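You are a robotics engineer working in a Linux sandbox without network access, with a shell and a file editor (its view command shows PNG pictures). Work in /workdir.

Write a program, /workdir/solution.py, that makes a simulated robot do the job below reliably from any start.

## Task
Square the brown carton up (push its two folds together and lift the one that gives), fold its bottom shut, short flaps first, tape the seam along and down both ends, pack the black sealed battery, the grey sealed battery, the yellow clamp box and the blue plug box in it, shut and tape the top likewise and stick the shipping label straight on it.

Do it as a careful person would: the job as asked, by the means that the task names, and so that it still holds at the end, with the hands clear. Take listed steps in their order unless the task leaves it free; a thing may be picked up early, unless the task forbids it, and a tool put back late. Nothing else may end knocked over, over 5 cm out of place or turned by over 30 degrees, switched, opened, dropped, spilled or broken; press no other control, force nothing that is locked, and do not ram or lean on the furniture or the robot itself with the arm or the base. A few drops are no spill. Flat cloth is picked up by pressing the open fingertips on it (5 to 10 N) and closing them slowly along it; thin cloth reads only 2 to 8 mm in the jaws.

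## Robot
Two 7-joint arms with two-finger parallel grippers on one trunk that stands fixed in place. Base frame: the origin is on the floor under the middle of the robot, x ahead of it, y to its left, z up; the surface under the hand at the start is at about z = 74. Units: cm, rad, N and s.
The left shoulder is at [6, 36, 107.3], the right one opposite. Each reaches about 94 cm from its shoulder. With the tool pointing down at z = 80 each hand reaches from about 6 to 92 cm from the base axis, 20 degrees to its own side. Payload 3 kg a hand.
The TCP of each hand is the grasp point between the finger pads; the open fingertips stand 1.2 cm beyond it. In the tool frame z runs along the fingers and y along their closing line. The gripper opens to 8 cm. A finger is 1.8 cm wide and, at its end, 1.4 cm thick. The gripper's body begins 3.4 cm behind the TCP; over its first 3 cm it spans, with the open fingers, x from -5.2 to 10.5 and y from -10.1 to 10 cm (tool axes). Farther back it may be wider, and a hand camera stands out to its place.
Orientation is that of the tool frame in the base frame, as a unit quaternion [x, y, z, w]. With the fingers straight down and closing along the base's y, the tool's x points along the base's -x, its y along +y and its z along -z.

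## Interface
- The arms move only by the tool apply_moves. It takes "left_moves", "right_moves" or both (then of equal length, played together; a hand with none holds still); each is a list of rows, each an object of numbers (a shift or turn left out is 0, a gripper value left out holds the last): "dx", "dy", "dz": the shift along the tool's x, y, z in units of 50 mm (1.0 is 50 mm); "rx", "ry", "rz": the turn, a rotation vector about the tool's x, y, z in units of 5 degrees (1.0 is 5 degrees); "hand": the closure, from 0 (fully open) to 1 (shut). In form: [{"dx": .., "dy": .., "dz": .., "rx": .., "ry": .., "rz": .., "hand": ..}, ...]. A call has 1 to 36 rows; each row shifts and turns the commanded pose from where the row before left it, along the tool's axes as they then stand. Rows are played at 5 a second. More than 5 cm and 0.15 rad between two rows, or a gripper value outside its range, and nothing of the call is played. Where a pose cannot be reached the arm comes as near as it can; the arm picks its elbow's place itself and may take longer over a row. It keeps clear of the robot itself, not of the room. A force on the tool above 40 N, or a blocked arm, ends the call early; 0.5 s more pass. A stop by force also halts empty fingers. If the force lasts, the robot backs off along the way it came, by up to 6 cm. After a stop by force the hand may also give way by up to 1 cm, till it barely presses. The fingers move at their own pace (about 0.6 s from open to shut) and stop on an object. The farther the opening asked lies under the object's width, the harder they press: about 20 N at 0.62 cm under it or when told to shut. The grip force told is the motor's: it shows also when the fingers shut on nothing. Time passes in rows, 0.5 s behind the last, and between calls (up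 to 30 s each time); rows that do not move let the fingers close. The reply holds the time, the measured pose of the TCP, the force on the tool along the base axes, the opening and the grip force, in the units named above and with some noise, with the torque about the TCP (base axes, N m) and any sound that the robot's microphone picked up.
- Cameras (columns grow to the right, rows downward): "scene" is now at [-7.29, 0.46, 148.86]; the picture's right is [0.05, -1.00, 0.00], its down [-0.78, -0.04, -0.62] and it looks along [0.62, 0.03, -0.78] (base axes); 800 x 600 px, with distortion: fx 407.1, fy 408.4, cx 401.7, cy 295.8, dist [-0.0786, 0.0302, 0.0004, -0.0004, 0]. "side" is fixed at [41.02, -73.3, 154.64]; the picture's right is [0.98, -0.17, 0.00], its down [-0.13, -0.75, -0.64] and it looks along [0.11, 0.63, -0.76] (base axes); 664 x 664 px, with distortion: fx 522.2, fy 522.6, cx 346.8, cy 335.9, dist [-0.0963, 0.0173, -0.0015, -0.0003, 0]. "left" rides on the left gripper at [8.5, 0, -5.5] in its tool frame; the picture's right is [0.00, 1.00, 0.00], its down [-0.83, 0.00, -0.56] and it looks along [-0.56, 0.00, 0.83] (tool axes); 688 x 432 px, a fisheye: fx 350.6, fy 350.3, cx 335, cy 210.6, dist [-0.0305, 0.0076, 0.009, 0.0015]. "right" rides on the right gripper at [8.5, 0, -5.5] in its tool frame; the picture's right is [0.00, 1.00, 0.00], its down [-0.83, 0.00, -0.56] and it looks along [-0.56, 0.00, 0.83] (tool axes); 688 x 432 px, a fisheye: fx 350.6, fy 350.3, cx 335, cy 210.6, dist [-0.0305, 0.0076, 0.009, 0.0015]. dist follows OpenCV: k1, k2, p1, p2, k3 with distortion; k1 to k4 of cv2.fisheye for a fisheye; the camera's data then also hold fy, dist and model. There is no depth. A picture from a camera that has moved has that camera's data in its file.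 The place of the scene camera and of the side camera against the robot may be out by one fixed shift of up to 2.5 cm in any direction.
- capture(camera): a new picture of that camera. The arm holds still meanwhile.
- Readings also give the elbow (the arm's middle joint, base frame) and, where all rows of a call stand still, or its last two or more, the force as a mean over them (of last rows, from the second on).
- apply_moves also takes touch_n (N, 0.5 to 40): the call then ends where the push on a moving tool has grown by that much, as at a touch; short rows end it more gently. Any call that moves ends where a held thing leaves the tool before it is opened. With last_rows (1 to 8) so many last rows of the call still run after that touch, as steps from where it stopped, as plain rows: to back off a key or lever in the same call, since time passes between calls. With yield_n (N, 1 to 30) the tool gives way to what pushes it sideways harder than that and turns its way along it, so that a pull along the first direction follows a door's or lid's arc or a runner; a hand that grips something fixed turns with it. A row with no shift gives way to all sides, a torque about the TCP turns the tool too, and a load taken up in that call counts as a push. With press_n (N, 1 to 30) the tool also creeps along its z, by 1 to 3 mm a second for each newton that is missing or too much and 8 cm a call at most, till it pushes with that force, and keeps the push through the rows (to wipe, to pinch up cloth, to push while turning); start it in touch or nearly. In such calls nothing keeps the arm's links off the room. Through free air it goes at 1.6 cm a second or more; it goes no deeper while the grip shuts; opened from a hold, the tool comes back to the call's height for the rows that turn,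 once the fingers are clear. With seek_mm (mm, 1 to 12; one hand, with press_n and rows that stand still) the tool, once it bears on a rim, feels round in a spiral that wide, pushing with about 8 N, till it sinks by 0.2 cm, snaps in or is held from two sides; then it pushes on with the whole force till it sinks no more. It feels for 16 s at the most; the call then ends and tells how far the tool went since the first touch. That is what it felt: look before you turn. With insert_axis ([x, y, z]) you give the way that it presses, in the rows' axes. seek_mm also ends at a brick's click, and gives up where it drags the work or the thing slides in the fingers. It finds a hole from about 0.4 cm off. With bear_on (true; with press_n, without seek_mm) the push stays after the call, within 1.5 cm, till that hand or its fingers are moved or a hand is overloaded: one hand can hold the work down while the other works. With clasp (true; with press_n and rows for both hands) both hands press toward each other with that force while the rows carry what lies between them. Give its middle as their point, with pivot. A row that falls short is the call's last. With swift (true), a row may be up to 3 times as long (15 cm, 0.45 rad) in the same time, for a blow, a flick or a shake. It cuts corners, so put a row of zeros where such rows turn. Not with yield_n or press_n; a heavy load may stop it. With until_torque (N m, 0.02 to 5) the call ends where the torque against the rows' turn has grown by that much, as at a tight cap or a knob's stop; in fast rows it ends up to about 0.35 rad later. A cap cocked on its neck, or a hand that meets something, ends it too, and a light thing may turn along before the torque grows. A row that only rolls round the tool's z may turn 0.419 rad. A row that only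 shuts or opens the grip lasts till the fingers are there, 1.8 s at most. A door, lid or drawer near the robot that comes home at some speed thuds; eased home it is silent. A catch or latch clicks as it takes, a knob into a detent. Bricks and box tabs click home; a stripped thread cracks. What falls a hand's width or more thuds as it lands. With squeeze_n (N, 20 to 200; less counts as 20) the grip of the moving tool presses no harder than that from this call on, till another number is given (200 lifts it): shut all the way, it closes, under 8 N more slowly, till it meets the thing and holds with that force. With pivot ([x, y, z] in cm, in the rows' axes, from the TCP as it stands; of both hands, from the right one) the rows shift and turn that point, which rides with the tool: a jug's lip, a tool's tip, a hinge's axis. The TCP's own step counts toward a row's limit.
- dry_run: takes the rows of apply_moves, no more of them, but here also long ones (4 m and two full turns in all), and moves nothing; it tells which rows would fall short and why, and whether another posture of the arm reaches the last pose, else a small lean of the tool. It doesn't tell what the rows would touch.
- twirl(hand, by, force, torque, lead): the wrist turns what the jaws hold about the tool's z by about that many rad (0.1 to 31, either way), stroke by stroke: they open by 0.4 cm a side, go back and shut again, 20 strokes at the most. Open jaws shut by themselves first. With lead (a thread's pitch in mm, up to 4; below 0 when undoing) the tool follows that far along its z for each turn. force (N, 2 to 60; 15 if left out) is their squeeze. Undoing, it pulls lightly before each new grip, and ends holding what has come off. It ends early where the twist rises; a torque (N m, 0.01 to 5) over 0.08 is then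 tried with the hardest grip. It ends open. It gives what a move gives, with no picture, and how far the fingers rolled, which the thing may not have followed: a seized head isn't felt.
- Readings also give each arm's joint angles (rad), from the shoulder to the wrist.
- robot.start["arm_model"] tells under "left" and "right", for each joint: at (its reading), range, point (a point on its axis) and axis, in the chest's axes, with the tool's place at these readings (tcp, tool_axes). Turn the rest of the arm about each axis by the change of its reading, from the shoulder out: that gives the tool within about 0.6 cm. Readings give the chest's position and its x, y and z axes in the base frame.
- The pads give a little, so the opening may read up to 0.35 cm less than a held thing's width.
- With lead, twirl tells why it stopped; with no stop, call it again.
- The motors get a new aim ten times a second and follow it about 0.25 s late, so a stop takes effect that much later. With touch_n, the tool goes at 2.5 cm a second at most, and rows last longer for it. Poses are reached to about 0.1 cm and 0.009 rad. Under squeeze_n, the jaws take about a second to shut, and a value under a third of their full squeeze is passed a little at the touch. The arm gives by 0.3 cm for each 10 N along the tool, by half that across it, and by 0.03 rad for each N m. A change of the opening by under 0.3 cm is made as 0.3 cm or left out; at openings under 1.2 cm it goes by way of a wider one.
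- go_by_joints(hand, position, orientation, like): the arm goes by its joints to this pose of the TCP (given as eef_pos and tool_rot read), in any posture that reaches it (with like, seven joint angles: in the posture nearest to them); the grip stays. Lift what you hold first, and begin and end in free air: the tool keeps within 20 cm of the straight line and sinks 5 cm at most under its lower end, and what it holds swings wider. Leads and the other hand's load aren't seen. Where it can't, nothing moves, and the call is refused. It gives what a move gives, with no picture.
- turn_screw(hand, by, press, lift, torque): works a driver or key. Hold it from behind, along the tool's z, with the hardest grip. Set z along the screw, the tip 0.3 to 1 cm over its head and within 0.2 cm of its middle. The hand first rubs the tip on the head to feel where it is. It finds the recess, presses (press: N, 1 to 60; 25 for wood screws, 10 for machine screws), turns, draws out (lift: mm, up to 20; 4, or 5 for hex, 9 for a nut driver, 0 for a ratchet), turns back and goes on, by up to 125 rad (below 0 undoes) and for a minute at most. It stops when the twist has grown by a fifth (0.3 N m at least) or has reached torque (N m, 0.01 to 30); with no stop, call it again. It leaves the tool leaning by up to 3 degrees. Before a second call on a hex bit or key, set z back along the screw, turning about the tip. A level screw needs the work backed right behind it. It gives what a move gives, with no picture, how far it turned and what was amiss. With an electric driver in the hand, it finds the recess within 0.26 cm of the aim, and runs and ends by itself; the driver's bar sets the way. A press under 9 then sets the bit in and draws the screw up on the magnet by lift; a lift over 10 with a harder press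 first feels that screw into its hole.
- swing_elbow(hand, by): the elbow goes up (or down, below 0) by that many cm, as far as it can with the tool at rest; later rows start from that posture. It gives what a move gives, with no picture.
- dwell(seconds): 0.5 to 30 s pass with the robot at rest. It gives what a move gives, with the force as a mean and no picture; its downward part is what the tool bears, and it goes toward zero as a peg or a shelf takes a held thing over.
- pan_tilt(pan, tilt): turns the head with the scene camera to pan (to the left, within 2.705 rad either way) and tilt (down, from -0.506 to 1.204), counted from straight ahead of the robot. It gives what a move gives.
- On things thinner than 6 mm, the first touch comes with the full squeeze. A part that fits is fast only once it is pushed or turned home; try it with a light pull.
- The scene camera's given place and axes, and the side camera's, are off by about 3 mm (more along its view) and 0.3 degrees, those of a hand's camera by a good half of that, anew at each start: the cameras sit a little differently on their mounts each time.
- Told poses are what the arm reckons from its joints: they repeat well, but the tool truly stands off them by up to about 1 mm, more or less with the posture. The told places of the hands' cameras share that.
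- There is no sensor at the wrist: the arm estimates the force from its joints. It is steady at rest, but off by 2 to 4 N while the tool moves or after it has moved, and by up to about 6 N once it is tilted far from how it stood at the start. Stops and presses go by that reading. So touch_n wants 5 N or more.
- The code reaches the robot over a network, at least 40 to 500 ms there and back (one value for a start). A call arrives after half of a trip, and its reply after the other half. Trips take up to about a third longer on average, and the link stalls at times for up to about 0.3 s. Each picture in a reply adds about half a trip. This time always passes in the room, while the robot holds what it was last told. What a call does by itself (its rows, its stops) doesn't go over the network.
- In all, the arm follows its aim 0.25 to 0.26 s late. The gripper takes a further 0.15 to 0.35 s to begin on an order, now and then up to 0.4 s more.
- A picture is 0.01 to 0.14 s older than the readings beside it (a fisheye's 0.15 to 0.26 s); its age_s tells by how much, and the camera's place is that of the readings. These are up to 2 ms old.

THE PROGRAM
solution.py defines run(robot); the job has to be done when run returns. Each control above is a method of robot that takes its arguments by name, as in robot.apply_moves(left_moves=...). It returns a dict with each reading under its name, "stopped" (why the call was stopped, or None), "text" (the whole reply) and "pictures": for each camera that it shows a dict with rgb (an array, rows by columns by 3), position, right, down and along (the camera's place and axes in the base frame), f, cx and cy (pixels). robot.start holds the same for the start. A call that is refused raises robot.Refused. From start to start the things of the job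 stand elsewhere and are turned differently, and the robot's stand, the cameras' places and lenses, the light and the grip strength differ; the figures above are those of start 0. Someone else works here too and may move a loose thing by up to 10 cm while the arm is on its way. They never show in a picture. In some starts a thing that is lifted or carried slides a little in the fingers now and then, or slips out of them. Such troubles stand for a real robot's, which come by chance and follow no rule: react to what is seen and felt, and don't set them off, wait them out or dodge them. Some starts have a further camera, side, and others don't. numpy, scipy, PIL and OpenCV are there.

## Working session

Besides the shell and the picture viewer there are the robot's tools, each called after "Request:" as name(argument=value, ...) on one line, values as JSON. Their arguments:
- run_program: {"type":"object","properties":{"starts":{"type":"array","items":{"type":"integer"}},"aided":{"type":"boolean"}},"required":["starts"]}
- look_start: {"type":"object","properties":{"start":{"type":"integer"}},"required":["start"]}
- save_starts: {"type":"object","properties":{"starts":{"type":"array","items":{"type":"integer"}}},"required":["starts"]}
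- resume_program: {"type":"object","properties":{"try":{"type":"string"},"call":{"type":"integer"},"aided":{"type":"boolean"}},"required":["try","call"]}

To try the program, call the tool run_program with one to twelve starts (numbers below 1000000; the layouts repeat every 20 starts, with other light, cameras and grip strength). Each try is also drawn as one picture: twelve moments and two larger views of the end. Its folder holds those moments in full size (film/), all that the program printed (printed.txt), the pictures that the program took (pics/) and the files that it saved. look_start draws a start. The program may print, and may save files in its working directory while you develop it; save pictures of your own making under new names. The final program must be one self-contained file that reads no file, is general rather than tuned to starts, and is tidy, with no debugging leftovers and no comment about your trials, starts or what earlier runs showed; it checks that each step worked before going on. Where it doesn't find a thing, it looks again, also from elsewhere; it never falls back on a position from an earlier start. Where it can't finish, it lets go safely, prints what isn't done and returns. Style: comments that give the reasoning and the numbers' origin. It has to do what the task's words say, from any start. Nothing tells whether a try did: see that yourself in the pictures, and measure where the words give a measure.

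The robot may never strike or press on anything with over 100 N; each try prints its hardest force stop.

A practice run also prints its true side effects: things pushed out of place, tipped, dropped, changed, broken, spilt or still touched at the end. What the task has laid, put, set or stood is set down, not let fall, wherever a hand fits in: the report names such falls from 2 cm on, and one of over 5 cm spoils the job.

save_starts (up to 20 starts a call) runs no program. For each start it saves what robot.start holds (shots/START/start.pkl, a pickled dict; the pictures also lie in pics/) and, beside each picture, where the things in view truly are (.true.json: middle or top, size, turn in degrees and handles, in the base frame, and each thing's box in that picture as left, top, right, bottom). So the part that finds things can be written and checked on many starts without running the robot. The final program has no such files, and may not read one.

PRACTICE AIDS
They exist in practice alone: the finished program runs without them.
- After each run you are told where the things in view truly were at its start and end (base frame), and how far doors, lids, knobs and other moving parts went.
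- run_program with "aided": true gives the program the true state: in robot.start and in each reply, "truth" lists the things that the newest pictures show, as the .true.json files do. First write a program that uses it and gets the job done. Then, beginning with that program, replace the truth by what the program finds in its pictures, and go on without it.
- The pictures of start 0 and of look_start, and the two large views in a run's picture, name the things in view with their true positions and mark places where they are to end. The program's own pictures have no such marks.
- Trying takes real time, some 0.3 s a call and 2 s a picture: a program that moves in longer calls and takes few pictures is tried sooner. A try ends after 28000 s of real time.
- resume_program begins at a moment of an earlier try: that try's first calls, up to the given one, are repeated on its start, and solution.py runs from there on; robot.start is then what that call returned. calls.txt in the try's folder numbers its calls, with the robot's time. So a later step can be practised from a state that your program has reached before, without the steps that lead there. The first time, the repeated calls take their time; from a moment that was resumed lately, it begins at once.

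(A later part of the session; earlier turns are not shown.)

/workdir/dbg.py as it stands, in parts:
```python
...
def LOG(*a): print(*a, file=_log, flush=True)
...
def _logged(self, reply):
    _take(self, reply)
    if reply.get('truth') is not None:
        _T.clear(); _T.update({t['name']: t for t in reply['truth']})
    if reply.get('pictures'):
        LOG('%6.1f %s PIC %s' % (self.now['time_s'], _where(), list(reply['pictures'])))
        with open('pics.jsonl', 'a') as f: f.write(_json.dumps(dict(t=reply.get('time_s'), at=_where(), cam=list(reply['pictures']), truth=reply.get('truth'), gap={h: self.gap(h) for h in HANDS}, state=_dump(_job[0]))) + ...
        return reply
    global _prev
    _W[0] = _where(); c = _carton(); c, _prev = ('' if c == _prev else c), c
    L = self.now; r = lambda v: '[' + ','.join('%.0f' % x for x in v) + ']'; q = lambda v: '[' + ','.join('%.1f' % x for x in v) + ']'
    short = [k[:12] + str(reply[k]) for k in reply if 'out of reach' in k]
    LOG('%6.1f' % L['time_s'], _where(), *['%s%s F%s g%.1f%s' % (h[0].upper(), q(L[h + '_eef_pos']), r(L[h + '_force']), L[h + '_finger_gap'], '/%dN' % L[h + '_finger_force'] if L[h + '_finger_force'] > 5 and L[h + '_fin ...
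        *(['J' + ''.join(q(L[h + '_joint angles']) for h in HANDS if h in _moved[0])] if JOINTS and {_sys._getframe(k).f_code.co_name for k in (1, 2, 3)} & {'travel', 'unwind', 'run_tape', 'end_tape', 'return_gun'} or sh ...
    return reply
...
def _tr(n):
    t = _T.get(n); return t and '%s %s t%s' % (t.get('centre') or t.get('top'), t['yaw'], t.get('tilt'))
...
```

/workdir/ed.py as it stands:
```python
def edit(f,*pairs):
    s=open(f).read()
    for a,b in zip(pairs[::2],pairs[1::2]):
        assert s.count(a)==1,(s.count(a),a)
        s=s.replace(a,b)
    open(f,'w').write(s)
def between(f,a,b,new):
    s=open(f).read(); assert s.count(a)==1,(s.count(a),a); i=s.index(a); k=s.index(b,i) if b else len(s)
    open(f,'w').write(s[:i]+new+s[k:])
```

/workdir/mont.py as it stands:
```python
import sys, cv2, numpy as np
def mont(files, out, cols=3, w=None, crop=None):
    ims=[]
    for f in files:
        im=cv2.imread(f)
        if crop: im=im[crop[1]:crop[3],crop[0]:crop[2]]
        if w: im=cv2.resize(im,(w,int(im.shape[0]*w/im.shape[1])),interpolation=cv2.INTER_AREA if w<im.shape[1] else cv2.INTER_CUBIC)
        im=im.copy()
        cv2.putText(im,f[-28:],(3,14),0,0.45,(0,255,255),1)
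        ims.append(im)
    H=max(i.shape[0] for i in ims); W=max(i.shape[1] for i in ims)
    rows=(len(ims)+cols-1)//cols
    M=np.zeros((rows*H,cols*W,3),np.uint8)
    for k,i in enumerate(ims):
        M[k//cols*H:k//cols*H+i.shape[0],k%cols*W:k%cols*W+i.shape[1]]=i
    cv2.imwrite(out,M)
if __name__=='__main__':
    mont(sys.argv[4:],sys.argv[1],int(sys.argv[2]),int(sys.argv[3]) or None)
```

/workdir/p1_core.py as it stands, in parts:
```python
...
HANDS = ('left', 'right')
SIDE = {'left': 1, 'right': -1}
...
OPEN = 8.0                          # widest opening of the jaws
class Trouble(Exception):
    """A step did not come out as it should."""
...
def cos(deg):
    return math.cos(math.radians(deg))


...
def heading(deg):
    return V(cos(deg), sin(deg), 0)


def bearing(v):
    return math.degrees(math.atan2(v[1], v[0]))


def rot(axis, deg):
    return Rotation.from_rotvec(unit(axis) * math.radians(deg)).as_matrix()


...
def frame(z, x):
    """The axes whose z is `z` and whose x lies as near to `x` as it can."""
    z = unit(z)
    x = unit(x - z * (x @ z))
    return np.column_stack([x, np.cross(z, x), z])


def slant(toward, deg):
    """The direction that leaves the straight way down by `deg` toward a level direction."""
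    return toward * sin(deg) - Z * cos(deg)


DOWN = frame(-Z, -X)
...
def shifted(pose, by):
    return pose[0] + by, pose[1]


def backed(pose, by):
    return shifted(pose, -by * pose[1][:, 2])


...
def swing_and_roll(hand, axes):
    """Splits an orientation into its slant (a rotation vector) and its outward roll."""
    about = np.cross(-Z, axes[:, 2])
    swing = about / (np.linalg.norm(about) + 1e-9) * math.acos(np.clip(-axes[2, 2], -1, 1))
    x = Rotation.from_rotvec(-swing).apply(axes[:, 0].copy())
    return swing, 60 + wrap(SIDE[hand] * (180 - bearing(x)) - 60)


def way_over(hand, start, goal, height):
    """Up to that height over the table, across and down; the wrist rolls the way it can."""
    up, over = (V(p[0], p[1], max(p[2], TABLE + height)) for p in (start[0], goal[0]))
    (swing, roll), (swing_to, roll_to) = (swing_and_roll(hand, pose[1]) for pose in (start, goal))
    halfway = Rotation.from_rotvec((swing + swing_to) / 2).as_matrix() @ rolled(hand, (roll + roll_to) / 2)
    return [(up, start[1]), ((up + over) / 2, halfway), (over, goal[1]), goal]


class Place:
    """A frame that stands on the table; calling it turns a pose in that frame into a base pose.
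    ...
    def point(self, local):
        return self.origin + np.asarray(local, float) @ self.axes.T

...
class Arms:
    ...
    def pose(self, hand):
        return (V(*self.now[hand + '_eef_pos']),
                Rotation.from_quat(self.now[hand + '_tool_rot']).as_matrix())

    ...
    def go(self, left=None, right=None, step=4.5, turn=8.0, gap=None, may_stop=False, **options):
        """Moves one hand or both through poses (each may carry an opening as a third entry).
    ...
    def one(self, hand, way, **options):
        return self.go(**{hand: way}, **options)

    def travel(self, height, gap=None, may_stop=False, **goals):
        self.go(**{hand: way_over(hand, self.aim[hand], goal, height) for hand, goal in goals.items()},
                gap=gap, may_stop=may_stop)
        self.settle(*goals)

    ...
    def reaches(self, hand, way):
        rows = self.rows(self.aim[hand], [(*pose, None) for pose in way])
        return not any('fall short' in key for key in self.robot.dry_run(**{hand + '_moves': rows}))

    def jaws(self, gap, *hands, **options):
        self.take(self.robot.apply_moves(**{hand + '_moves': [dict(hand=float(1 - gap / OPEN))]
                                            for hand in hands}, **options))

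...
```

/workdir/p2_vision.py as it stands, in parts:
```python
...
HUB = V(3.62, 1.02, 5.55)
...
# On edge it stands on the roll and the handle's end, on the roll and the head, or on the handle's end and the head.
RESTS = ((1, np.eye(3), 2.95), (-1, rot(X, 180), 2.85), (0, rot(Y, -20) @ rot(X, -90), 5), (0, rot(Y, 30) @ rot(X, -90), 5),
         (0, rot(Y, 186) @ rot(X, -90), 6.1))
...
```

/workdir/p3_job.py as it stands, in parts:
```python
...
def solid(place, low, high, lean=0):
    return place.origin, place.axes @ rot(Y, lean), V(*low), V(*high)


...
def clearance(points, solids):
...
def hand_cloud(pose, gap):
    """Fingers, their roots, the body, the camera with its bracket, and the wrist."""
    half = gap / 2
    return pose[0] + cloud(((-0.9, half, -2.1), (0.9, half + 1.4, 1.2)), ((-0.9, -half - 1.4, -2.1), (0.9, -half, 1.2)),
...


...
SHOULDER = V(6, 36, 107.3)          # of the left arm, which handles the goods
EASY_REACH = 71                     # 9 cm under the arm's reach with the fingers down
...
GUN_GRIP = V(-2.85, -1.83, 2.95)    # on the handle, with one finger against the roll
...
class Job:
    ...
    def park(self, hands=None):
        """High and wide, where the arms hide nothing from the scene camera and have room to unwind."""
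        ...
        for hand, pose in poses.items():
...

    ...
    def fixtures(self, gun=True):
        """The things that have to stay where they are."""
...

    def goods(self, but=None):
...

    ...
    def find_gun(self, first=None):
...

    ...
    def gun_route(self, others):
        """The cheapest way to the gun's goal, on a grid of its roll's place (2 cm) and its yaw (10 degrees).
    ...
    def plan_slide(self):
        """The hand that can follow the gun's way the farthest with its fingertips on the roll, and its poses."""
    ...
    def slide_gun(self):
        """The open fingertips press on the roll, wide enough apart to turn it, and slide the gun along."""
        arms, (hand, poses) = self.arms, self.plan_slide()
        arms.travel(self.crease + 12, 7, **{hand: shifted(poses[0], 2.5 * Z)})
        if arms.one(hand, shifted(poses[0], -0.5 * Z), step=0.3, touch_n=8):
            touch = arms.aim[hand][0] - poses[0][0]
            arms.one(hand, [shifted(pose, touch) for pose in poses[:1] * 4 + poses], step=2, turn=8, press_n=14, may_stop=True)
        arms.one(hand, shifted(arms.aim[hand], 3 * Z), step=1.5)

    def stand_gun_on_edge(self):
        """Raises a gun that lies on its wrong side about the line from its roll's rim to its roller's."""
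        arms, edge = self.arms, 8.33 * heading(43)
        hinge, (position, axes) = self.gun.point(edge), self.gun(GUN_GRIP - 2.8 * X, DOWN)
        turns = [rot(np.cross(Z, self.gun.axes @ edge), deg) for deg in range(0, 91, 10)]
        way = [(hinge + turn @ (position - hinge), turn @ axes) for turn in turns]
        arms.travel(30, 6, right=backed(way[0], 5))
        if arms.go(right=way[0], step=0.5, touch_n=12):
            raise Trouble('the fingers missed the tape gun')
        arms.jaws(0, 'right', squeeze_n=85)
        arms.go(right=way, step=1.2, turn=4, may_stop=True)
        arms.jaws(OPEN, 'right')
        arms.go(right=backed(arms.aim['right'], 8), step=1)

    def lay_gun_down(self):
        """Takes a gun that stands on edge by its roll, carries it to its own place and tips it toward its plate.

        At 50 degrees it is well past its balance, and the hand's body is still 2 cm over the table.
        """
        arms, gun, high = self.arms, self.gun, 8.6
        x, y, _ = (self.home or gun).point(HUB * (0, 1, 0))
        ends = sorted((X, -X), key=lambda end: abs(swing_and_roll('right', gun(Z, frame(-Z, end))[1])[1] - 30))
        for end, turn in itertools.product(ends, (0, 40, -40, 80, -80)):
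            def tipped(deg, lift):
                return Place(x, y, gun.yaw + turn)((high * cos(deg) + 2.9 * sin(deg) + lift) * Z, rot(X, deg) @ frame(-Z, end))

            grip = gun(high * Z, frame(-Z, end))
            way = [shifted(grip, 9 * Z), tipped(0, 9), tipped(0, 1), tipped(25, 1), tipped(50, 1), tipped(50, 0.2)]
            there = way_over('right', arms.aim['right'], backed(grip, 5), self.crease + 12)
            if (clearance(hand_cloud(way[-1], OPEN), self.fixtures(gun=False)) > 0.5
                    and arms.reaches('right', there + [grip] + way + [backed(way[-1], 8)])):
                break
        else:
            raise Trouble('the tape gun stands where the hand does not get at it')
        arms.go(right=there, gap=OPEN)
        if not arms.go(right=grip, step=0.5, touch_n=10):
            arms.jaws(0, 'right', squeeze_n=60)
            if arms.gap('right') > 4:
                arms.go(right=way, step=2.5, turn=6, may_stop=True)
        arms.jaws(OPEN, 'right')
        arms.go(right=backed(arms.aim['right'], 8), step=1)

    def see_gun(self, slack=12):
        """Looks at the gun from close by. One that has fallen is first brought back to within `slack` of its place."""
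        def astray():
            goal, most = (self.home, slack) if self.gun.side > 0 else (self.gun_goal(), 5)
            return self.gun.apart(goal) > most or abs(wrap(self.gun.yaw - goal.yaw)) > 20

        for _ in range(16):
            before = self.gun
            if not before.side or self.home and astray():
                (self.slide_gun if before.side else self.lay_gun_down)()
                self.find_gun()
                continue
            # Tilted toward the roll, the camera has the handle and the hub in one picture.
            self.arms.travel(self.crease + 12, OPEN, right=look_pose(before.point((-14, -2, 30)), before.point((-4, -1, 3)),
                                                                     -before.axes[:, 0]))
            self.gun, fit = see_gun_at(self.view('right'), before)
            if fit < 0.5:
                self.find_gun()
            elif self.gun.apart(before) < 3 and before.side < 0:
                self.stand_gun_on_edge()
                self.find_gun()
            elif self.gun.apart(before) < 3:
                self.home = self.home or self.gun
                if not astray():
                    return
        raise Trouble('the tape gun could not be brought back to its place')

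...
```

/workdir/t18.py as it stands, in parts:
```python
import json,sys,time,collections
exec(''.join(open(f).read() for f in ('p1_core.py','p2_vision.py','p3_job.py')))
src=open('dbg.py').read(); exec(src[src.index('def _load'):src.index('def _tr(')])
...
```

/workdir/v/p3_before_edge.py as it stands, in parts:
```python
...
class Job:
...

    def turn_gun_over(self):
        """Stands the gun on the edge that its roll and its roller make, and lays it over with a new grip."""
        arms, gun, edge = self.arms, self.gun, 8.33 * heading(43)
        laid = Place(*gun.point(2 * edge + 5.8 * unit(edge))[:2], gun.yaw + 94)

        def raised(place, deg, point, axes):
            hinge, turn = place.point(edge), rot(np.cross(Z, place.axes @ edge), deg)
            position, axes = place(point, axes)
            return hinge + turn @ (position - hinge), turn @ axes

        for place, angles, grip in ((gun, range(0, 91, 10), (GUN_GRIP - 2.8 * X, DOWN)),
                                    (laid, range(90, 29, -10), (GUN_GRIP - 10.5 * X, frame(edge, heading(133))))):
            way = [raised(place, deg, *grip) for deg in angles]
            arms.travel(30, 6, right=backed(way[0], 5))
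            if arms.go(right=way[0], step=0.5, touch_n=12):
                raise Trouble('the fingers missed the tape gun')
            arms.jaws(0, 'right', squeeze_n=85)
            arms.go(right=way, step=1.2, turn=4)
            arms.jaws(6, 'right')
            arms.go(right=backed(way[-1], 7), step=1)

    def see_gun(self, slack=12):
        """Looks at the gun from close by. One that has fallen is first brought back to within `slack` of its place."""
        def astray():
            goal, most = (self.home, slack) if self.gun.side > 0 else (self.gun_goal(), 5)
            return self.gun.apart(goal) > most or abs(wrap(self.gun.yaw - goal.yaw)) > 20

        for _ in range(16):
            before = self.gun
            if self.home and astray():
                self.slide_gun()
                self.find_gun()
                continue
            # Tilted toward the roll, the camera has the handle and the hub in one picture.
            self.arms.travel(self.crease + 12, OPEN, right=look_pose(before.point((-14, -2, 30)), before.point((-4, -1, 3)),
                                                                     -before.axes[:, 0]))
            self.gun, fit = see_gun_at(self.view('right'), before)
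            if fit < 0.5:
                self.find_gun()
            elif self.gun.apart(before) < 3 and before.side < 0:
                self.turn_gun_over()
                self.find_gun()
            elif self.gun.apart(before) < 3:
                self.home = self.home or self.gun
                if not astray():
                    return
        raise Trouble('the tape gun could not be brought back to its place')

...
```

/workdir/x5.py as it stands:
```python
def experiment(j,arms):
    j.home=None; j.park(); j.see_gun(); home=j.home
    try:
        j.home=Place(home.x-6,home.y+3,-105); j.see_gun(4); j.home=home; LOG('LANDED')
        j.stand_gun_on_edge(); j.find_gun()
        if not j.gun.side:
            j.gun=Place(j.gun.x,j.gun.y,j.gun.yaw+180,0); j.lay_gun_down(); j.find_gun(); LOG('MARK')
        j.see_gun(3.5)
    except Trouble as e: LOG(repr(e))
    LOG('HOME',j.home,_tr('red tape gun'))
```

Request:
resume_program(try="098_start117", call=119, aided=true)

```text
start 117: the program ran to its end; ended at 428 s after 57 calls; force stops 5, the hardest at 40 N; side effects: none; picture: runs/115_start117/film.png
truly, at the start (base frame, cm): brown carton middle [58.0, 8.5, 74.2], turned -90.0 degrees; black sealed battery middle [62.9, 36.3, 76.9], turned -64.0 degrees; brown carton inside top [53.5, 8.5, 82.8], turned -90.0 degrees; grey sealed battery middle [57.7, 46.6, 76.9], turned 5.0 degrees; yellow clamp box middle [77.5, 18.4, 76.0], turned 23.0 degrees; blue plug box middle [76.4, 39.7, 76.2], turned -89.0 degrees; shipping label middle [75.5, -30.0, 81.5], turned -90.0 degrees; brown carton back bottom flap middle [48.6, -8.5, 75.2], turned to 0.0 degrees (shut 90.0, open 0.0); brown carton right bottom flap middle [49.0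, -12.0, 74.5], turned to -0.0 degrees (shut 90.0, open 0.0); brown carton back wall middle [58.0, -8.5, 75.2], turned to 178.0 degrees (shut 90.0, open 0.0); brown carton right wall middle [58.0, -12.0, 74.5], turned to 2.0 degrees (shut 90.0, open 0.0); brown carton front bottom flap middle [48.6, 8.5, 74.2], turned to 0.0 degrees (shut 90.0, open 0.0); brown carton left bottom flap middle [49.0, 12.0, 74.9], turned to 0.0 degrees (shut 90.0, open 0.0); brown carton back top flap middle [67.4, -8.5, 75.2], turned to 0.0 degrees (shut 90.0, open 0.0); brown carton right top flap middle [67.0, -12.0, 74.5], turned to -0.0 degrees (shut 90.0, open 0.0); brown carton left wall middle [58.0, 12.0, 74.9], turned to 2.0 degrees (shut 90.0, open 0.0)
truly, at the end (base frame, cm): brown carton middle [52.4, 15.9, 87.6], turned 180.0 degrees; black sealed battery middle [69.0, 46.9, 76.9], turned -90.0 degrees; brown carton inside top [52.3, 7.2, 92.1], turned 180.0 degrees; grey sealed battery middle [72.1, 30.8, 76.9], turned -90.0 degrees; yellow clamp box middle [57.0, 49.0, 76.0], turned 0.0 degrees; blue plug box middle [76.4, 39.7, 76.2], turned -89.0 degrees; shipping label middle [75.5, -30.0, 81.5], turned -90.0 degrees; red tape gun middle [48.2, -29.5, 76.9], turned 7.0 degrees; brown carton back wall middle [51.8, -1.4, 87.6], turned to 91.6 degrees (shut 90.0, open 0.0); brown carton back top flap middle [51.8, -1.4, 78.3], turned to 0.8 degrees (shut 90.0, open 0.0); label feeder middle [78.1, -30.0, 77.7], turned -90.0 degrees; brown carton back bottom flap middle [51.8, 1.9, 95.4], turned to 50.7 degrees (shut 90.0, open 0.0); brown carton front bottom flap middle [52.3, 12.5, 95.3], turned to 53.0 degrees (shut 90.0, open 0.0); brown carton right bottom flap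 middle [44.2, 7.2, 92.4], turned to 88.5 degrees (shut 90.0, open 0.0); brown carton right wall middle [39.9, 7.3, 87.6], turned to 88.4 degrees (shut 90.0, open 0.0); brown carton right top flap middle [39.9, 7.4, 78.7], turned to -0.0 degrees (shut 90.0, open 0.0)
truly, parts that move: brown carton back bottom flap turns from 90 (shut) to 0 (open) degrees: 0 at the start, 0 to 50.7 on the way, 50.7 at the end; brown carton right bottom flap turns from 90 (shut) to 0 (open) degrees: -0 at the start, -0 to 88.5 on the way, 88.5 at the end; brown carton back wall turns from 90 (shut) to 0 (open) degrees: 178 at the start, 91.6 to 178 on the way, 91.6 at the end; brown carton right wall turns from 90 (shut) to 0 (open) degrees: 2 at the start, 2 to 88.4 on the way, 88.4 at the end; brown carton front bottom flap turns from 90 (shut) to 0 (open) degrees: 0 at the start, 0 to 53 on the way, 53 at the end; brown carton left bottom flap turns from 90 (shut) to 0 (open) degrees: 0 at the start, 0 to 88.6 on the way, 88.6 at the end; brown carton back top flap turns from 90 (shut) to 0 (open) degrees: 0 at the start, 0 to 0.8 on the way, 0.8 at the end; brown carton right top flap turns from 90 (shut) to 0 (open) degrees: -0 at the start, -0 to -0 on the way, -0 at the end
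```

```bash
cd /workdir && grep VAR runs/115*/log.txt
```

```text
VAR 7 14 8 -1 stopped True F [-1. -2.  2.] turned -47.0
VAR 7 14 8 1 stopped False F [ 1.  1. 13.] turned 57.0
VAR 5 14 8 -1 stopped True F [-2. -1.  1.] turned -11.0
VAR 5 14 8 1 stopped True F [-2. -1.  3.] turned 7.0
VAR 7 8 8 -1 stopped True F [-2. -1.  2.] turned -28.0
VAR 7 8 8 1 stopped True F [-1. -2.  3.] turned 4.0
VAR 7 14 3 -1 stopped False F [-0. -3. 13.] turned -35.0
VAR 7 14 3 1 stopped False F [-1. -1. 15.] turned 44.0
VAR 8 10 5 -1 stopped False F [-1.  1.  9.] turned -46.0
VAR 8 10 5 1 stopped False F [-1.  0.  9.] turned 42.0
VAR 7 0 8 -1 stopped False F [-1. -2. 10.] turned -43.0
VAR 7 0 8 1 stopped False F [-2. -0.  9.] turned 46.0
```

```bash
cd /workdir && python3 - <<'E'
s=open('p3_job.py').read()
f=s[s.index('    def stand_gun_on_edge'):s.index('    def lay_gun_down')]
import textwrap
f=textwrap.dedent(f).replace("8), step=1)","8), step=1, may_stop=True)")
open('x5.py','w').write(f+'''
def experiment(j,arms):
    j.home=None; j.park(); j.see_gun(); home=j.home
    try:
        j.home=Place(home.x-9,home.y+3,-120); j.see_gun(4); j.home=home; LOG('LANDED')
        stand_gun_on_edge(j); j.find_gun()
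        for _ in range(3):
          if not j.gun.side:
            j.gun=Place(j.gun.x,j.gun.y,j.gun.yaw+180,0); j.lay_gun_down(); j.find_gun(); LOG('MARK')
        j.see_gun(3.5)
    except Trouble as e: LOG(repr(e))
    LOG('HOME',j.home,_tr('red tape gun'))
''')
E
cat > e.py <<'E'
from ed import *
between('p3_job.py','    def stand_gun_on_edge','    def lay_gun_down','''    def turn_gun_over(self):
        """Tilts a gun that lies on its wrong side about the line from its roll's rim to its roller's, and lets it sink over.

        The hand starts out leaning the other way, so that it is level when the gun has turned by 125 degrees.
        """
        arms, edge = self.arms, 8.33 * heading(43)
        hinge, (position, axes) = self.gun.point(edge), self.gun(GUN_GRIP - 7 * X, frame(slant(X, 50), Z))
        turns = {deg: rot(np.cross(Z, self.gun.axes @ edge), deg) for deg in range(0, 126, 5)}
        way = [(hinge + turn @ (position - hinge) + 5.8 * max(0, -cos(deg)) * Z, turn @ axes) for deg, turn in turns.items()]
        arms.travel(self.crease + 12, 6, right=shifted(way[0], 5 * Z))
        if arms.go(right=way[0], step=0.5, touch_n=12):
            raise Trouble('the fingers missed the tape gun')
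        arms.jaws(0, 'right', squeeze_n=85)
        arms.go(right=way, step=1.6, turn=6, may_stop=True)
        arms.jaws(OPEN, 'right')
        arms.go(right=backed(arms.aim['right'], 8), step=1, may_stop=True)

''')
edit('p3_job.py','self.stand_gun_on_edge()','self.turn_gun_over()',
'''            touch = arms.aim[hand][0] - poses[0][0]
            arms.one(hand, [shifted(pose, touch) for pose in poses[:1] * 4 + poses], step=2, turn=8, press_n=14, may_stop=True)
''','''            pressed = arms.aim[hand][0] - poses[0][0] - 0.4 * Z         # the arm's give makes 13 N of that
            arms.one(hand, [shifted(pose, pressed) for pose in poses], step=2, turn=5, may_stop=True)
''')
edit('p2_vision.py','rot(Y, 30) @ rot(X, -90)','rot(Y, 40) @ rot(X, -90)')
E
PYTHONPATH=. python3 e.py; ./mk x=x5.py 098_start117 4
```

```text
try 098_start117 call 119
```

Request:
resume_program(try="098_start117", call=119, aided=true)

```text
start 117: the program ran to its end; ended at 600 s after 117 calls; force stops 16, the hardest at 40 N; side effects: none; picture: runs/116_start117/film.png
truly, at the start (base frame, cm): brown carton middle [58.0, 8.5, 74.2], turned -90.0 degrees; black sealed battery middle [62.9, 36.3, 76.9], turned -64.0 degrees; brown carton inside top [53.5, 8.5, 82.8], turned -90.0 degrees; grey sealed battery middle [57.7, 46.6, 76.9], turned 5.0 degrees; yellow clamp box middle [77.5, 18.4, 76.0], turned 23.0 degrees; blue plug box middle [76.4, 39.7, 76.2], turned -89.0 degrees; shipping label middle [75.5, -30.0, 81.5], turned -90.0 degrees; brown carton back bottom flap middle [48.6, -8.5, 75.2], turned to 0.0 degrees (shut 90.0, open 0.0); brown carton right bottom flap middle [49.0, -12.0, 74.5], turned to -0.0 degrees (shut 90.0, open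 0.0); brown carton back wall middle [58.0, -8.5, 75.2], turned to 178.0 degrees (shut 90.0, open 0.0); brown carton right wall middle [58.0, -12.0, 74.5], turned to 2.0 degrees (shut 90.0, open 0.0); brown carton front bottom flap middle [48.6, 8.5, 74.2], turned to 0.0 degrees (shut 90.0, open 0.0); brown carton left bottom flap middle [49.0, 12.0, 74.9], turned to 0.0 degrees (shut 90.0, open 0.0); brown carton back top flap middle [67.4, -8.5, 75.2], turned to 0.0 degrees (shut 90.0, open 0.0); brown carton right top flap middle [67.0, -12.0, 74.5], turned to -0.0 degrees (shut 90.0, open 0.0); brown carton left wall middle [58.0, 12.0, 74.9], turned to 2.0 degrees (shut 90.0, open 0.0)
truly, at the end (base frame, cm): brown carton middle [52.4, 15.9, 87.6], turned 180.0 degrees; black sealed battery middle [69.0, 46.9, 76.9], turned -90.0 degrees; brown carton inside top [52.3, 7.2, 92.1], turned 180.0 degrees; grey sealed battery middle [72.1, 30.8, 76.9], turned -90.0 degrees; yellow clamp box middle [57.0, 49.0, 76.0], turned 0.0 degrees; blue plug box middle [76.4, 39.7, 76.2], turned -89.0 degrees; shipping label middle [75.5, -30.0, 81.5], turned -90.0 degrees; red tape gun middle [42.6, -34.7, 76.9], turned -1.0 degrees; brown carton front bottom flap middle [52.3, 12.5, 95.3], turned to 53.0 degrees (shut 90.0, open 0.0); brown carton right bottom flap middle [44.2, 7.2, 92.4], turned to 88.5 degrees (shut 90.0, open 0.0); brown carton right wall middle [39.9, 7.3, 87.6], turned to 88.4 degrees (shut 90.0, open 0.0); brown carton front top flap middle [52.3, 15.8, 78.3], turned to 1.6 degrees (shut 90.0, open 0.0); brown carton left bottom flap middle [59.9, 7.3, 92.4], turned to 88.6 degrees (shut 90.0, open 0.0); brown carton back bottom flap middle [51.8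, 1.9, 95.4], turned to 50.7 degrees (shut 90.0, open 0.0)
truly, parts that move: brown carton back bottom flap turns from 90 (shut) to 0 (open) degrees: 0 at the start, 0 to 50.7 on the way, 50.7 at the end; brown carton right bottom flap turns from 90 (shut) to 0 (open) degrees: -0 at the start, -0 to 88.5 on the way, 88.5 at the end; brown carton back wall turns from 90 (shut) to 0 (open) degrees: 178 at the start, 91.6 to 178 on the way, 91.6 at the end; brown carton right wall turns from 90 (shut) to 0 (open) degrees: 2 at the start, 2 to 88.4 on the way, 88.4 at the end; brown carton front bottom flap turns from 90 (shut) to 0 (open) degrees: 0 at the start, 0 to 53 on the way, 53 at the end; brown carton left bottom flap turns from 90 (shut) to 0 (open) degrees: 0 at the start, 0 to 88.6 on the way, 88.6 at the end; brown carton back top flap turns from 90 (shut) to 0 (open) degrees: 0 at the start, 0 to 0.8 on the way, 0.8 at the end; brown carton right top flap turns from 90 (shut) to 0 (open) degrees: -0 at the start, -0 to -0 on the way, -0 at the end
```

```bash
cd /workdir && ./lg2 | sed 's/L\[4[12].[0-9],4[12][^g]*g8.0//; s/w=8[89]//' | grep -v "slide_gun\|see_gun:" | head -50
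```

```text
 > find_gun ((43.5, -35.6, 23.4 deg), 1, '[43.7, -35.6, 76.9] 23.0 t0')
 > find_gun ((43.1, -35.4, 19.6 deg), 1, '[43.3, -35.4, 76.9] 19.0 t0')
 > find_gun ((43.1, -35.6, 17.5 deg), 1, '[43.3, -35.5, 76.9] 17.0 t0')
 > find_gun ((42.9, -34.9, 8.8 deg), 1, '[43.0, -34.9, 76.9] 8.0 t0')
 > find_gun ((42.8, -35.0, 6.8 deg), 1, '[42.9, -35.1, 76.9] 6.0 t0')
 > find_gun ((42.7, -35.0, 5.6 deg), 1, '[42.8, -35.1, 76.9] 5.0 t0')
 > find_gun ((42.8, -35.0, 3.9 deg), 1, '[42.8, -35.0, 76.9] 4.0 t0')
 > find_gun ((42.8, -35.0, 3.6 deg), 1, '[42.8, -35.0, 76.9] 3.0 t0')
 > find_gun ((42.7, -34.9, 1.9 deg), 1, '[42.7, -34.9, 76.9] 2.0 t0')
 > find_gun ((42.7, -34.8, 1.4 deg), 1, '[42.7, -34.8, 76.9] 1.0 t0')
 > find_gun ((42.7, -34.8, 0.8 deg), 1, '[42.7, -34.8, 76.9] 0.0 t0')
 > find_gun ((42.5, -34.9, -0.2 deg), 1, '[42.6, -34.8, 76.9] 0.0 t0')
 > find_gun ((42.5, -34.8, -0.3 deg), 1, '[42.6, -34.8, 76.9] 0.0 t0')
 > find_gun ((42.6, -34.7, -0.3 deg), 1, '[42.6, -34.7, 76.9] -1.0 t0')
 > find_gun ((42.6, -34.7, -0.7 deg), 1, '[42.6, -34.7, 76.9] -1.0 t0')
 > find_gun ((42.6, -34.7, -1.1 deg), 1, '[42.6, -34.7, 76.9] -1.0 t0')
Trouble('the tape gun could not be brought back to its place')
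HOME (45.5, -32.8, -120.0 deg) [42.6, -34.7, 76.9] -1.0 t0
```

```bash
cd /workdir && grep "slide_gun\|reaches" runs/116_start117/log.txt | sed 's/B\[[^]]*\]\/[-0-9]*//; s/ [fklr][bt]=[-0-9]*//g; s/the force on the tool//' | cut -c1-175 | sed -n 1,16p; ls runs/116_start117/film; python3 mont.py v/a.png 3 480 runs/116_start117/film/0[2-7]*.png
```

```text
       > reaches (True, array([ 57., -33.,  81.]), array([ 0.,  0., -1.]))
 310.6 slide_gun:781 R[57.0,-32.9,83.3] F[-2,-1,2] g7.0  G[54.5,-35.6,76.9]/35/t0 w=88 J[0.1,0.3,-0.0,2.4,0.0,0.5,-1.9]  
 313.7 slide_gun:782 R[57.0,-32.9,80.7] F[-2,-0,3] g7.0   !! row 11 (right hand): TOUCH
 317.4 slide_gun:784 R[46.3,-34.0,80.7] F[-2,-1,1] g7.0  G[43.7,-35.6,76.9]/23/t0  !! row 16 (right hand):  passed its limit at 40 N (the readings are from after the stop)
 318.4 slide_gun:785 R[46.2,-34.0,83.6] F[-1,-2,2] g7.0   
       > reaches (True, array([ 46., -33.,  81.]), array([ 0.,  0., -1.]))
 330.8 slide_gun:781 R[46.5,-33.2,83.2] F[-1,-1,2] g7.0  G[43.7,-35.6,76.9]/23/t0 J[0.4,0.1,-0.3,2.7,0.1,0.3,-2.2]  
 333.6 slide_gun:782 R[46.4,-33.2,80.6] F[-1,-1,1] g7.0   !! row 10 (right hand): TOUCH
 335.9 slide_gun:784 R[46.1,-33.9,80.7] F[-0,-1,1] g7.0  G[43.3,-35.4,76.9]/19/t0  !! row 9 (right hand):  passed its limit at 40 N (the readings are from after the stop)
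 337.0 slide_gun:785 R[46.0,-33.9,83.6] F[-2,-1,1] g7.0   
       > reaches (True, array([ 46., -33.,  81.]), array([ 0.,  0., -1.]))
 349.7 slide_gun:781 R[46.3,-33.3,83.2] F[-2,-1,3] g7.0  G[43.3,-35.4,76.9]/19/t0 J[0.5,0.1,-0.4,2.7,0.1,0.3,-2.2]  
 352.4 slide_gun:782 R[46.3,-33.1,80.7] F[-1,-0,2] g7.0   !! row 10 (right hand): TOUCH
 354.2 slide_gun:784 R[46.2,-33.6,80.6] F[-2,-2,2] g7.0  G[43.3,-35.5,76.9]/17/t0  !! row 6 (right hand):  passed its limit at 40 N (the readings are from after the stop)
 355.2 slide_gun:785 R[46.3,-33.7,83.6] F[-1,1,1] g7.0   
       > reaches (True, array([ 46., -34.,  81.]), array([ 0.,  0., -1.]))
00_287s.png
01_322s.png
02_341s.png
03_359s.png
04_378s.png
05_416s.png
06_436s.png
07_474s.png
08_510s.png
09_545s.png
10_582s.png
11_600s.png
```

View /workdir/v/a.png

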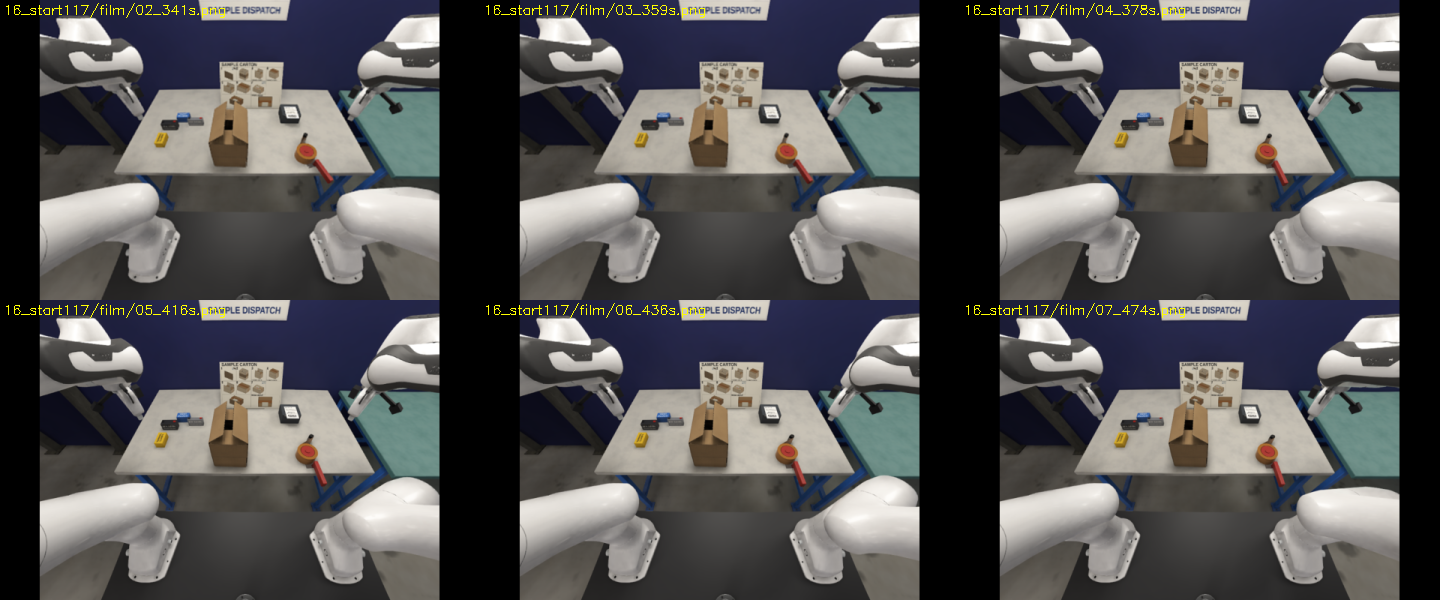

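```bash
cd /workdir && cat > e.py <<'E'
from ed import *
between('p3_job.py','    def plan_slide(self):','    def turn_gun_over','''    def plan_slide(self):
        """The hand that can follow the gun's way the farthest, its poses, and whether it grips.

        A grip on the handle steers best. Where there is no room for that, the open fingertips press on the roll.
        """
        others = self.fixtures(gun=False) + self.goods() + [solid(self.box, (-12.5, -9, 0), (12.5, 9, self.crease + 4))]
        holds = [(True, GUN_GRIP - back * X, spin, lean) for back in (2, 6, 10) for spin in (0, 180) for lean in (0, 25, -25)]
        holds += [(False, HUB + 1.2 * Z, spin, lean) for spin in range(0, 360, 15) for lean in (0, 20, -20)]
        route, ways = self.gun_route(others), []
        for hand, (grips, spot, spin, lean) in itertools.product(HANDS, holds):
            def wrist(pose):
                """How far the arm has to reach, and how far its last joint has to roll (it can from -119 to 209)."""
                arm = backed(pose, 24)[0] - SHOULDER * (1, SIDE[hand], 1)
                return np.linalg.norm(arm), swing_and_roll(hand, pose[1])[1] + SIDE[hand] * bearing(arm)

            def can(pose):
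                reach, roll = wrist(pose)
                return 25 < reach < EASY_REACH + 7 and -80 < roll < 185 and clearance(hand_cloud(pose, 7), others) > 0.5

            poses = list(itertools.takewhile(can, (place(spot, rot(Z, spin) @ rot(Y, lean) @ DOWN) for place in route)))
            if len(poses) > 4:
                strain = abs(lean) / 8 + abs(np.mean([wrist(pose)[1] for pose in poses]) - 50) / 50
                ways.append((len(poses) + 100 * grips - strain, hand, poses, grips))
        for _, hand, poses, grips in sorted(ways, key=lambda way: -way[0]):
            if self.arms.reaches(hand, way_over(hand, self.arms.aim[hand], poses[0], self.crease + 12)):
                return hand, poses, grips
        raise Trouble('the tape gun lies where no hand gets at it')

    def slide_gun(self):
        arms, (hand, poses, grips) = self.arms, self.plan_slide()
        arms.travel(self.crease + 12, 7, **{hand: shifted(poses[0], 4.5 * Z)})
        touched = arms.one(hand, shifted(poses[0], 0 * Z if grips else -1.2 * Z), step=0.4, touch_n=10)
        if grips and not touched:
            arms.jaws(0, hand, squeeze_n=85)
            arms.one(hand, poses, step=2, may_stop=True)
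            arms.jaws(5, hand)
        elif touched and not grips:
            pressed = arms.aim[hand][0] - poses[0][0] - 0.4 * Z         # the arm's give makes 13 N of that
            arms.one(hand, [shifted(pose, pressed) for pose in poses], step=2, turn=3, may_stop=True)
        arms.one(hand, shifted(arms.aim[hand], 5 * Z), step=1.5)

''')
E
PYTHONPATH=. python3 e.py; ./mk x=x5.py 098_start117 4
```

```text
try 098_start117 call 119
```

Request:
resume_program(try="098_start117", call=119, aided=true)

```text
start 117: the program ran to its end; ended at 1107 s after 398 calls; force stops 0; side effects: none; picture: runs/117_start117/film.png
truly, at the start (base frame, cm): brown carton middle [58.0, 8.5, 74.2], turned -90.0 degrees; black sealed battery middle [62.9, 36.3, 76.9], turned -64.0 degrees; brown carton inside top [53.5, 8.5, 82.8], turned -90.0 degrees; grey sealed battery middle [57.7, 46.6, 76.9], turned 5.0 degrees; yellow clamp box middle [77.5, 18.4, 76.0], turned 23.0 degrees; blue plug box middle [76.4, 39.7, 76.2], turned -89.0 degrees; shipping label middle [75.5, -30.0, 81.5], turned -90.0 degrees; brown carton back bottom flap middle [48.6, -8.5, 75.2], turned to 0.0 degrees (shut 90.0, open 0.0); brown carton right bottom flap middle [49.0, -12.0, 74.5], turned to -0.0 degrees (shut 90.0, open 0.0); brown carton back wall middle [58.0, -8.5, 75.2], turned to 178.0 degrees (shut 90.0, open 0.0); brown carton right wall middle [58.0, -12.0, 74.5], turned to 2.0 degrees (shut 90.0, open 0.0); brown carton front bottom flap middle [48.6, 8.5, 74.2], turned to 0.0 degrees (shut 90.0, open 0.0); brown carton left bottom flap middle [49.0, 12.0, 74.9], turned to 0.0 degrees (shut 90.0, open 0.0); brown carton back top flap middle [67.4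, -8.5, 75.2], turned to 0.0 degrees (shut 90.0, open 0.0); brown carton right top flap middle [67.0, -12.0, 74.5], turned to -0.0 degrees (shut 90.0, open 0.0); brown carton left wall middle [58.0, 12.0, 74.9], turned to 2.0 degrees (shut 90.0, open 0.0)
truly, at the end (base frame, cm): brown carton middle [52.4, 15.9, 87.6], turned 180.0 degrees; black sealed battery middle [69.0, 46.9, 76.9], turned -90.0 degrees; brown carton inside top [52.3, 7.2, 92.1], turned 180.0 degrees; grey sealed battery middle [72.1, 30.8, 76.9], turned -90.0 degrees; yellow clamp box middle [57.0, 49.0, 76.0], turned 0.0 degrees; blue plug box middle [76.4, 39.7, 76.2], turned -89.0 degrees; shipping label middle [75.5, -30.0, 81.5], turned -90.0 degrees; brown carton front bottom flap middle [52.3, 12.5, 95.3], turned to 53.0 degrees (shut 90.0, open 0.0); brown carton right bottom flap middle [44.2, 7.2, 92.4], turned to 88.5 degrees (shut 90.0, open 0.0); red tape gun middle [70.0, -41.8, 78.9], turned -170.0 degrees; brown carton right wall middle [39.9, 7.3, 87.6], turned to 88.4 degrees (shut 90.0, open 0.0); brown carton front top flap middle [52.3, 15.8, 78.3], turned to 1.6 degrees (shut 90.0, open 0.0); brown carton left bottom flap middle [59.9, 7.3, 92.4], turned to 88.6 degrees (shut 90.0, open 0.0); brown carton back bottom flap middle [51.8, 1.9, 95.4], turned to 50.7 degrees (shut 90.0, open 0.0)
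truly, parts that move: brown carton back bottom flap turns from 90 (shut) to 0 (open) degrees: 0 at the start, 0 to 50.7 on the way, 50.7 at the end; brown carton right bottom flap turns from 90 (shut) to 0 (open) degrees: -0 at the start, -0 to 88.5 on the way, 88.5 at the end; brown carton back wall turns from 90 (shut) to 0 (open) degrees: 178 at the start, 91.6 to 178 on the way, 91.6 at the end; brown carton right wall turns from 90 (shut) to 0 (open) degrees: 2 at the start, 2 to 88.4 on the way, 88.4 at the end; brown carton front bottom flap turns from 90 (shut) to 0 (open) degrees: 0 at the start, 0 to 53 on the way, 53 at the end; brown carton left bottom flap turns from 90 (shut) to 0 (open) degrees: 0 at the start, 0 to 88.6 on the way, 88.6 at the end; brown carton back top flap turns from 90 (shut) to 0 (open) degrees: 0 at the start, 0 to 0.8 on the way, 0.8 at the end; brown carton right top flap turns from 90 (shut) to 0 (open) degrees: -0 at the start, -0 to -0 on the way, -0 at the end
```

```bash
cd /workdir && ./lg2 | sed 's/L\[4[12].[0-9],4[12][^g]*g8.0//; s/w=8[89]//' | grep -v "slide_gun\|see_gun:" | head -50
```

```text
 > find_gun ((43.3, -31.7, -60.3 deg), 1, '[43.3, -31.6, 76.9] -60.0 t0')
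 > find_gun ((46.5, -31.0, -114.4 deg), 1, '[46.4, -30.9, 76.9] -114.0 t0')
LANDED
 364.5 stand_gun_:1385 R[47.2,-24.9,82.0] F[-2,-2,1] g6.0 G[46.4,-30.9,76.9]/-114/t0 
 367.3 stand_gun_:1386 R[47.3,-24.8,76.9] F[-1,0,3] g6.0 
 368.7 stand_gun_:1388  R[47.3,-24.8,76.9] F[-1,-0,3] g2.2/37N Gh[-3.0,-0.1,-1.0]/-115/t0 
 374.9 stand_gun_:1389 R[52.6,-40.7,88.2] F[2,-4,18] g2.2/38N Gh[-3.0,-0.1,-1.1]/-161/t90 
 376.7 stand_gun_:1390  R[52.7,-40.7,88.2] F[-2,-1,5] g8.0 G[49.7,-41.7,82.7]/-161/t90 
 378.9 stand_gun_:1391 R[54.8,-47.4,87.6] F[-1,-2,4] g8.0 G[49.7,-41.7,82.7]/-161/t90 right hand orow 8 (row 8: joint 1, 2 at its end (1 is 
 > find_gun ((48.1, -43.1, -168.0 deg), 0, '[49.7, -41.7, 82.7] -161.0 t90')
 393.3 lay_gun_do:833 R[48.1,-43.1,87.6] F[-1,-2,2] g8.0 G[49.7,-41.7,82.7]/-161/t90 
 395.9 lay_gun_do:834 R[48.1,-43.0,82.6] F[-2,-0,2] g8.0 G[56.7,-39.4,80.4]/-161/t90 
 397.6 lay_gun_do:835  R[48.1,-43.0,82.6] F[-2,-2,2] g0.4 Gh[-6.8,-4.6,0.5]/-168/t90 
 399.4 lay_gun_do:838  R[48.1,-43.0,82.6] F[-2,-1,1] g8.0 G[58.2,-43.7,80.2]/-168/t90 
 401.6 lay_gun_do:839 R[48.1,-43.0,90.6] F[-2,-0,0] g8.0 G[59.8,-43.3,79.2]/-168/t90 
 > find_gun ((57.0, -44.0, -168.0 deg), 0, '[60.3, -43.2, 78.9] -168.0 t90')
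MARK
 450.1 lay_gun_do:833 R[57.0,-44.0,87.8] F[-2,-0,0] g8.0 G[60.3,-43.2,78.9]/-168/t90 
 452.9 lay_gun_do:834 R[57.0,-44.0,83.2] F[-1,0,1] g8.0 G[61.7,-42.9,78.9]/-168/t90 !! row 10 (right hand): TOUCH
 453.8 lay_gun_do:838  R[57.1,-44.0,83.2] F[-1,0,2] g8.0 
 456.0 lay_gun_do:839 R[57.0,-44.0,91.2] F[-1,-2,0] g8.0 G[61.7,-42.9,78.9]/-168/t90 
 > find_gun ((58.3, -43.6, -168.0 deg), 0, '[61.7, -42.9, 78.9] -168.0 t90')
MARK
 501.7 lay_gun_do:833 R[58.2,-43.5,87.7] F[-2,0,2] g8.0 G[61.7,-42.9,78.9]/-168/t90 
 504.5 lay_gun_do:834 R[58.3,-43.5,83.2] F[-1,-1,1] g8.0 G[63.0,-42.7,78.9]/-168/t90 !! row 10 (right hand): TOUCH
 505.3 lay_gun_do:838  R[58.3,-43.5,83.2] F[-1,-1,1] g8.0 
 507.6 lay_gun_do:839 R[58.2,-43.5,91.2] F[-2,-1,0] g8.0 G[63.0,-42.7,78.9]/-168/t90 
 > find_gun ((59.5, -43.0, -171.0 deg), 0, '[63.0, -42.7, 78.9] -168.0 t90')
MARK
 556.8 lay_gun_do:833 R[59.6,-43.0,87.7] F[-1,-1,1] g8.0 G[63.0,-42.7,78.9]/-168/t90 
 559.2 lay_gun_do:834 R[59.6,-43.0,84.0] F[0,-1,0] g8.0 G[63.4,-42.7,78.9]/-168/t90 !! row 9 (right hand): TOUCH
 560.0 lay_gun_do:838  R[59.5,-43.0,84.0] F[-0,-1,1] g8.0 
 562.2 lay_gun_do:839 R[59.5,-43.0,92.0] F[-1,-1,1] g8.0 G[63.4,-42.7,78.9]/-168/t90 
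 > find_gun ((59.9, -43.5, -168.0 deg), 0, '[63.4, -42.7, 78.9] -168.0 t90')
 613.4 lay_gun_do:833 R[59.9,-43.4,87.6] F[-1,0,0] g8.0 G[63.4,-42.7,78.9]/-168/t90 
 615.9 lay_gun_do:834 R[59.9,-43.5,83.9] F[-0,-1,2] g8.0 G[63.6,-42.6,78.9]/-168/t90 !! row 9 (right hand): TOUCH
 616.7 lay_gun_do:838  R[59.9,-43.5,83.9] F[0,-1,1] g8.0 
 618.9 lay_gun_do:839 R[59.9,-43.5,92.0] F[-1,-1,1] g8.0 G[63.6,-42.6,78.9]/-168/t90 
 > find_gun ((60.4, -43.0, -171.0 deg), 0, '[63.6, -42.6, 78.9] -168.0 t90')
 667.4 lay_gun_do:833 R[60.4,-43.0,87.6] F[-1,-1,1] g8.0 G[63.6,-42.6,78.9]/-168/t90 
 669.8 lay_gun_do:834 R[60.3,-43.1,84.1] F[-2,-2,0] g8.0 G[64.8,-42.5,78.9]/-169/t90 !! row 9 (right hand): TOUCH
 670.6 lay_gun_do:838  R[60.3,-43.1,84.2] F[-2,-1,1] g8.0 
 672.8 lay_gun_do:839 R[60.4,-43.0,92.2] F[-0,-1,1] g8.0 G[64.8,-42.5,78.9]/-169/t90 
 > find_gun ((61.7, -43.0, -171.0 deg), 0, '[64.8, -42.5, 78.9] -169.0 t90')
 721.5 lay_gun_do:833 R[61.7,-42.9,87.7] F[-2,-2,1] g8.0 G[64.8,-42.5,78.9]/-169/t90 
 723.8 lay_gun_do:834 R[61.7,-42.9,84.2] F[-1,-1,1] g8.0 G[65.1,-42.4,78.9]/-169/t90 !! row 9 (right hand): TOUCH
 724.6 lay_gun_do:838  R[61.6,-43.0,84.3] F[-1,-1,2] g8.0 
 726.8 lay_gun_do:839 R[61.6,-43.0,92.3] F[-1,-3,-0] g8.0 G[65.1,-42.4,78.9]/-169/t90 
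 > find_gun ((62.0, -42.8, -171.0 deg), 0, '[65.1, -42.4, 78.9] -169.0 t90')
 776.0 lay_gun_do:833 R[62.0,-42.7,87.7] F[-2,1,-0] g8.0 G[65.1,-42.4,78.9]/-169/t90 
```

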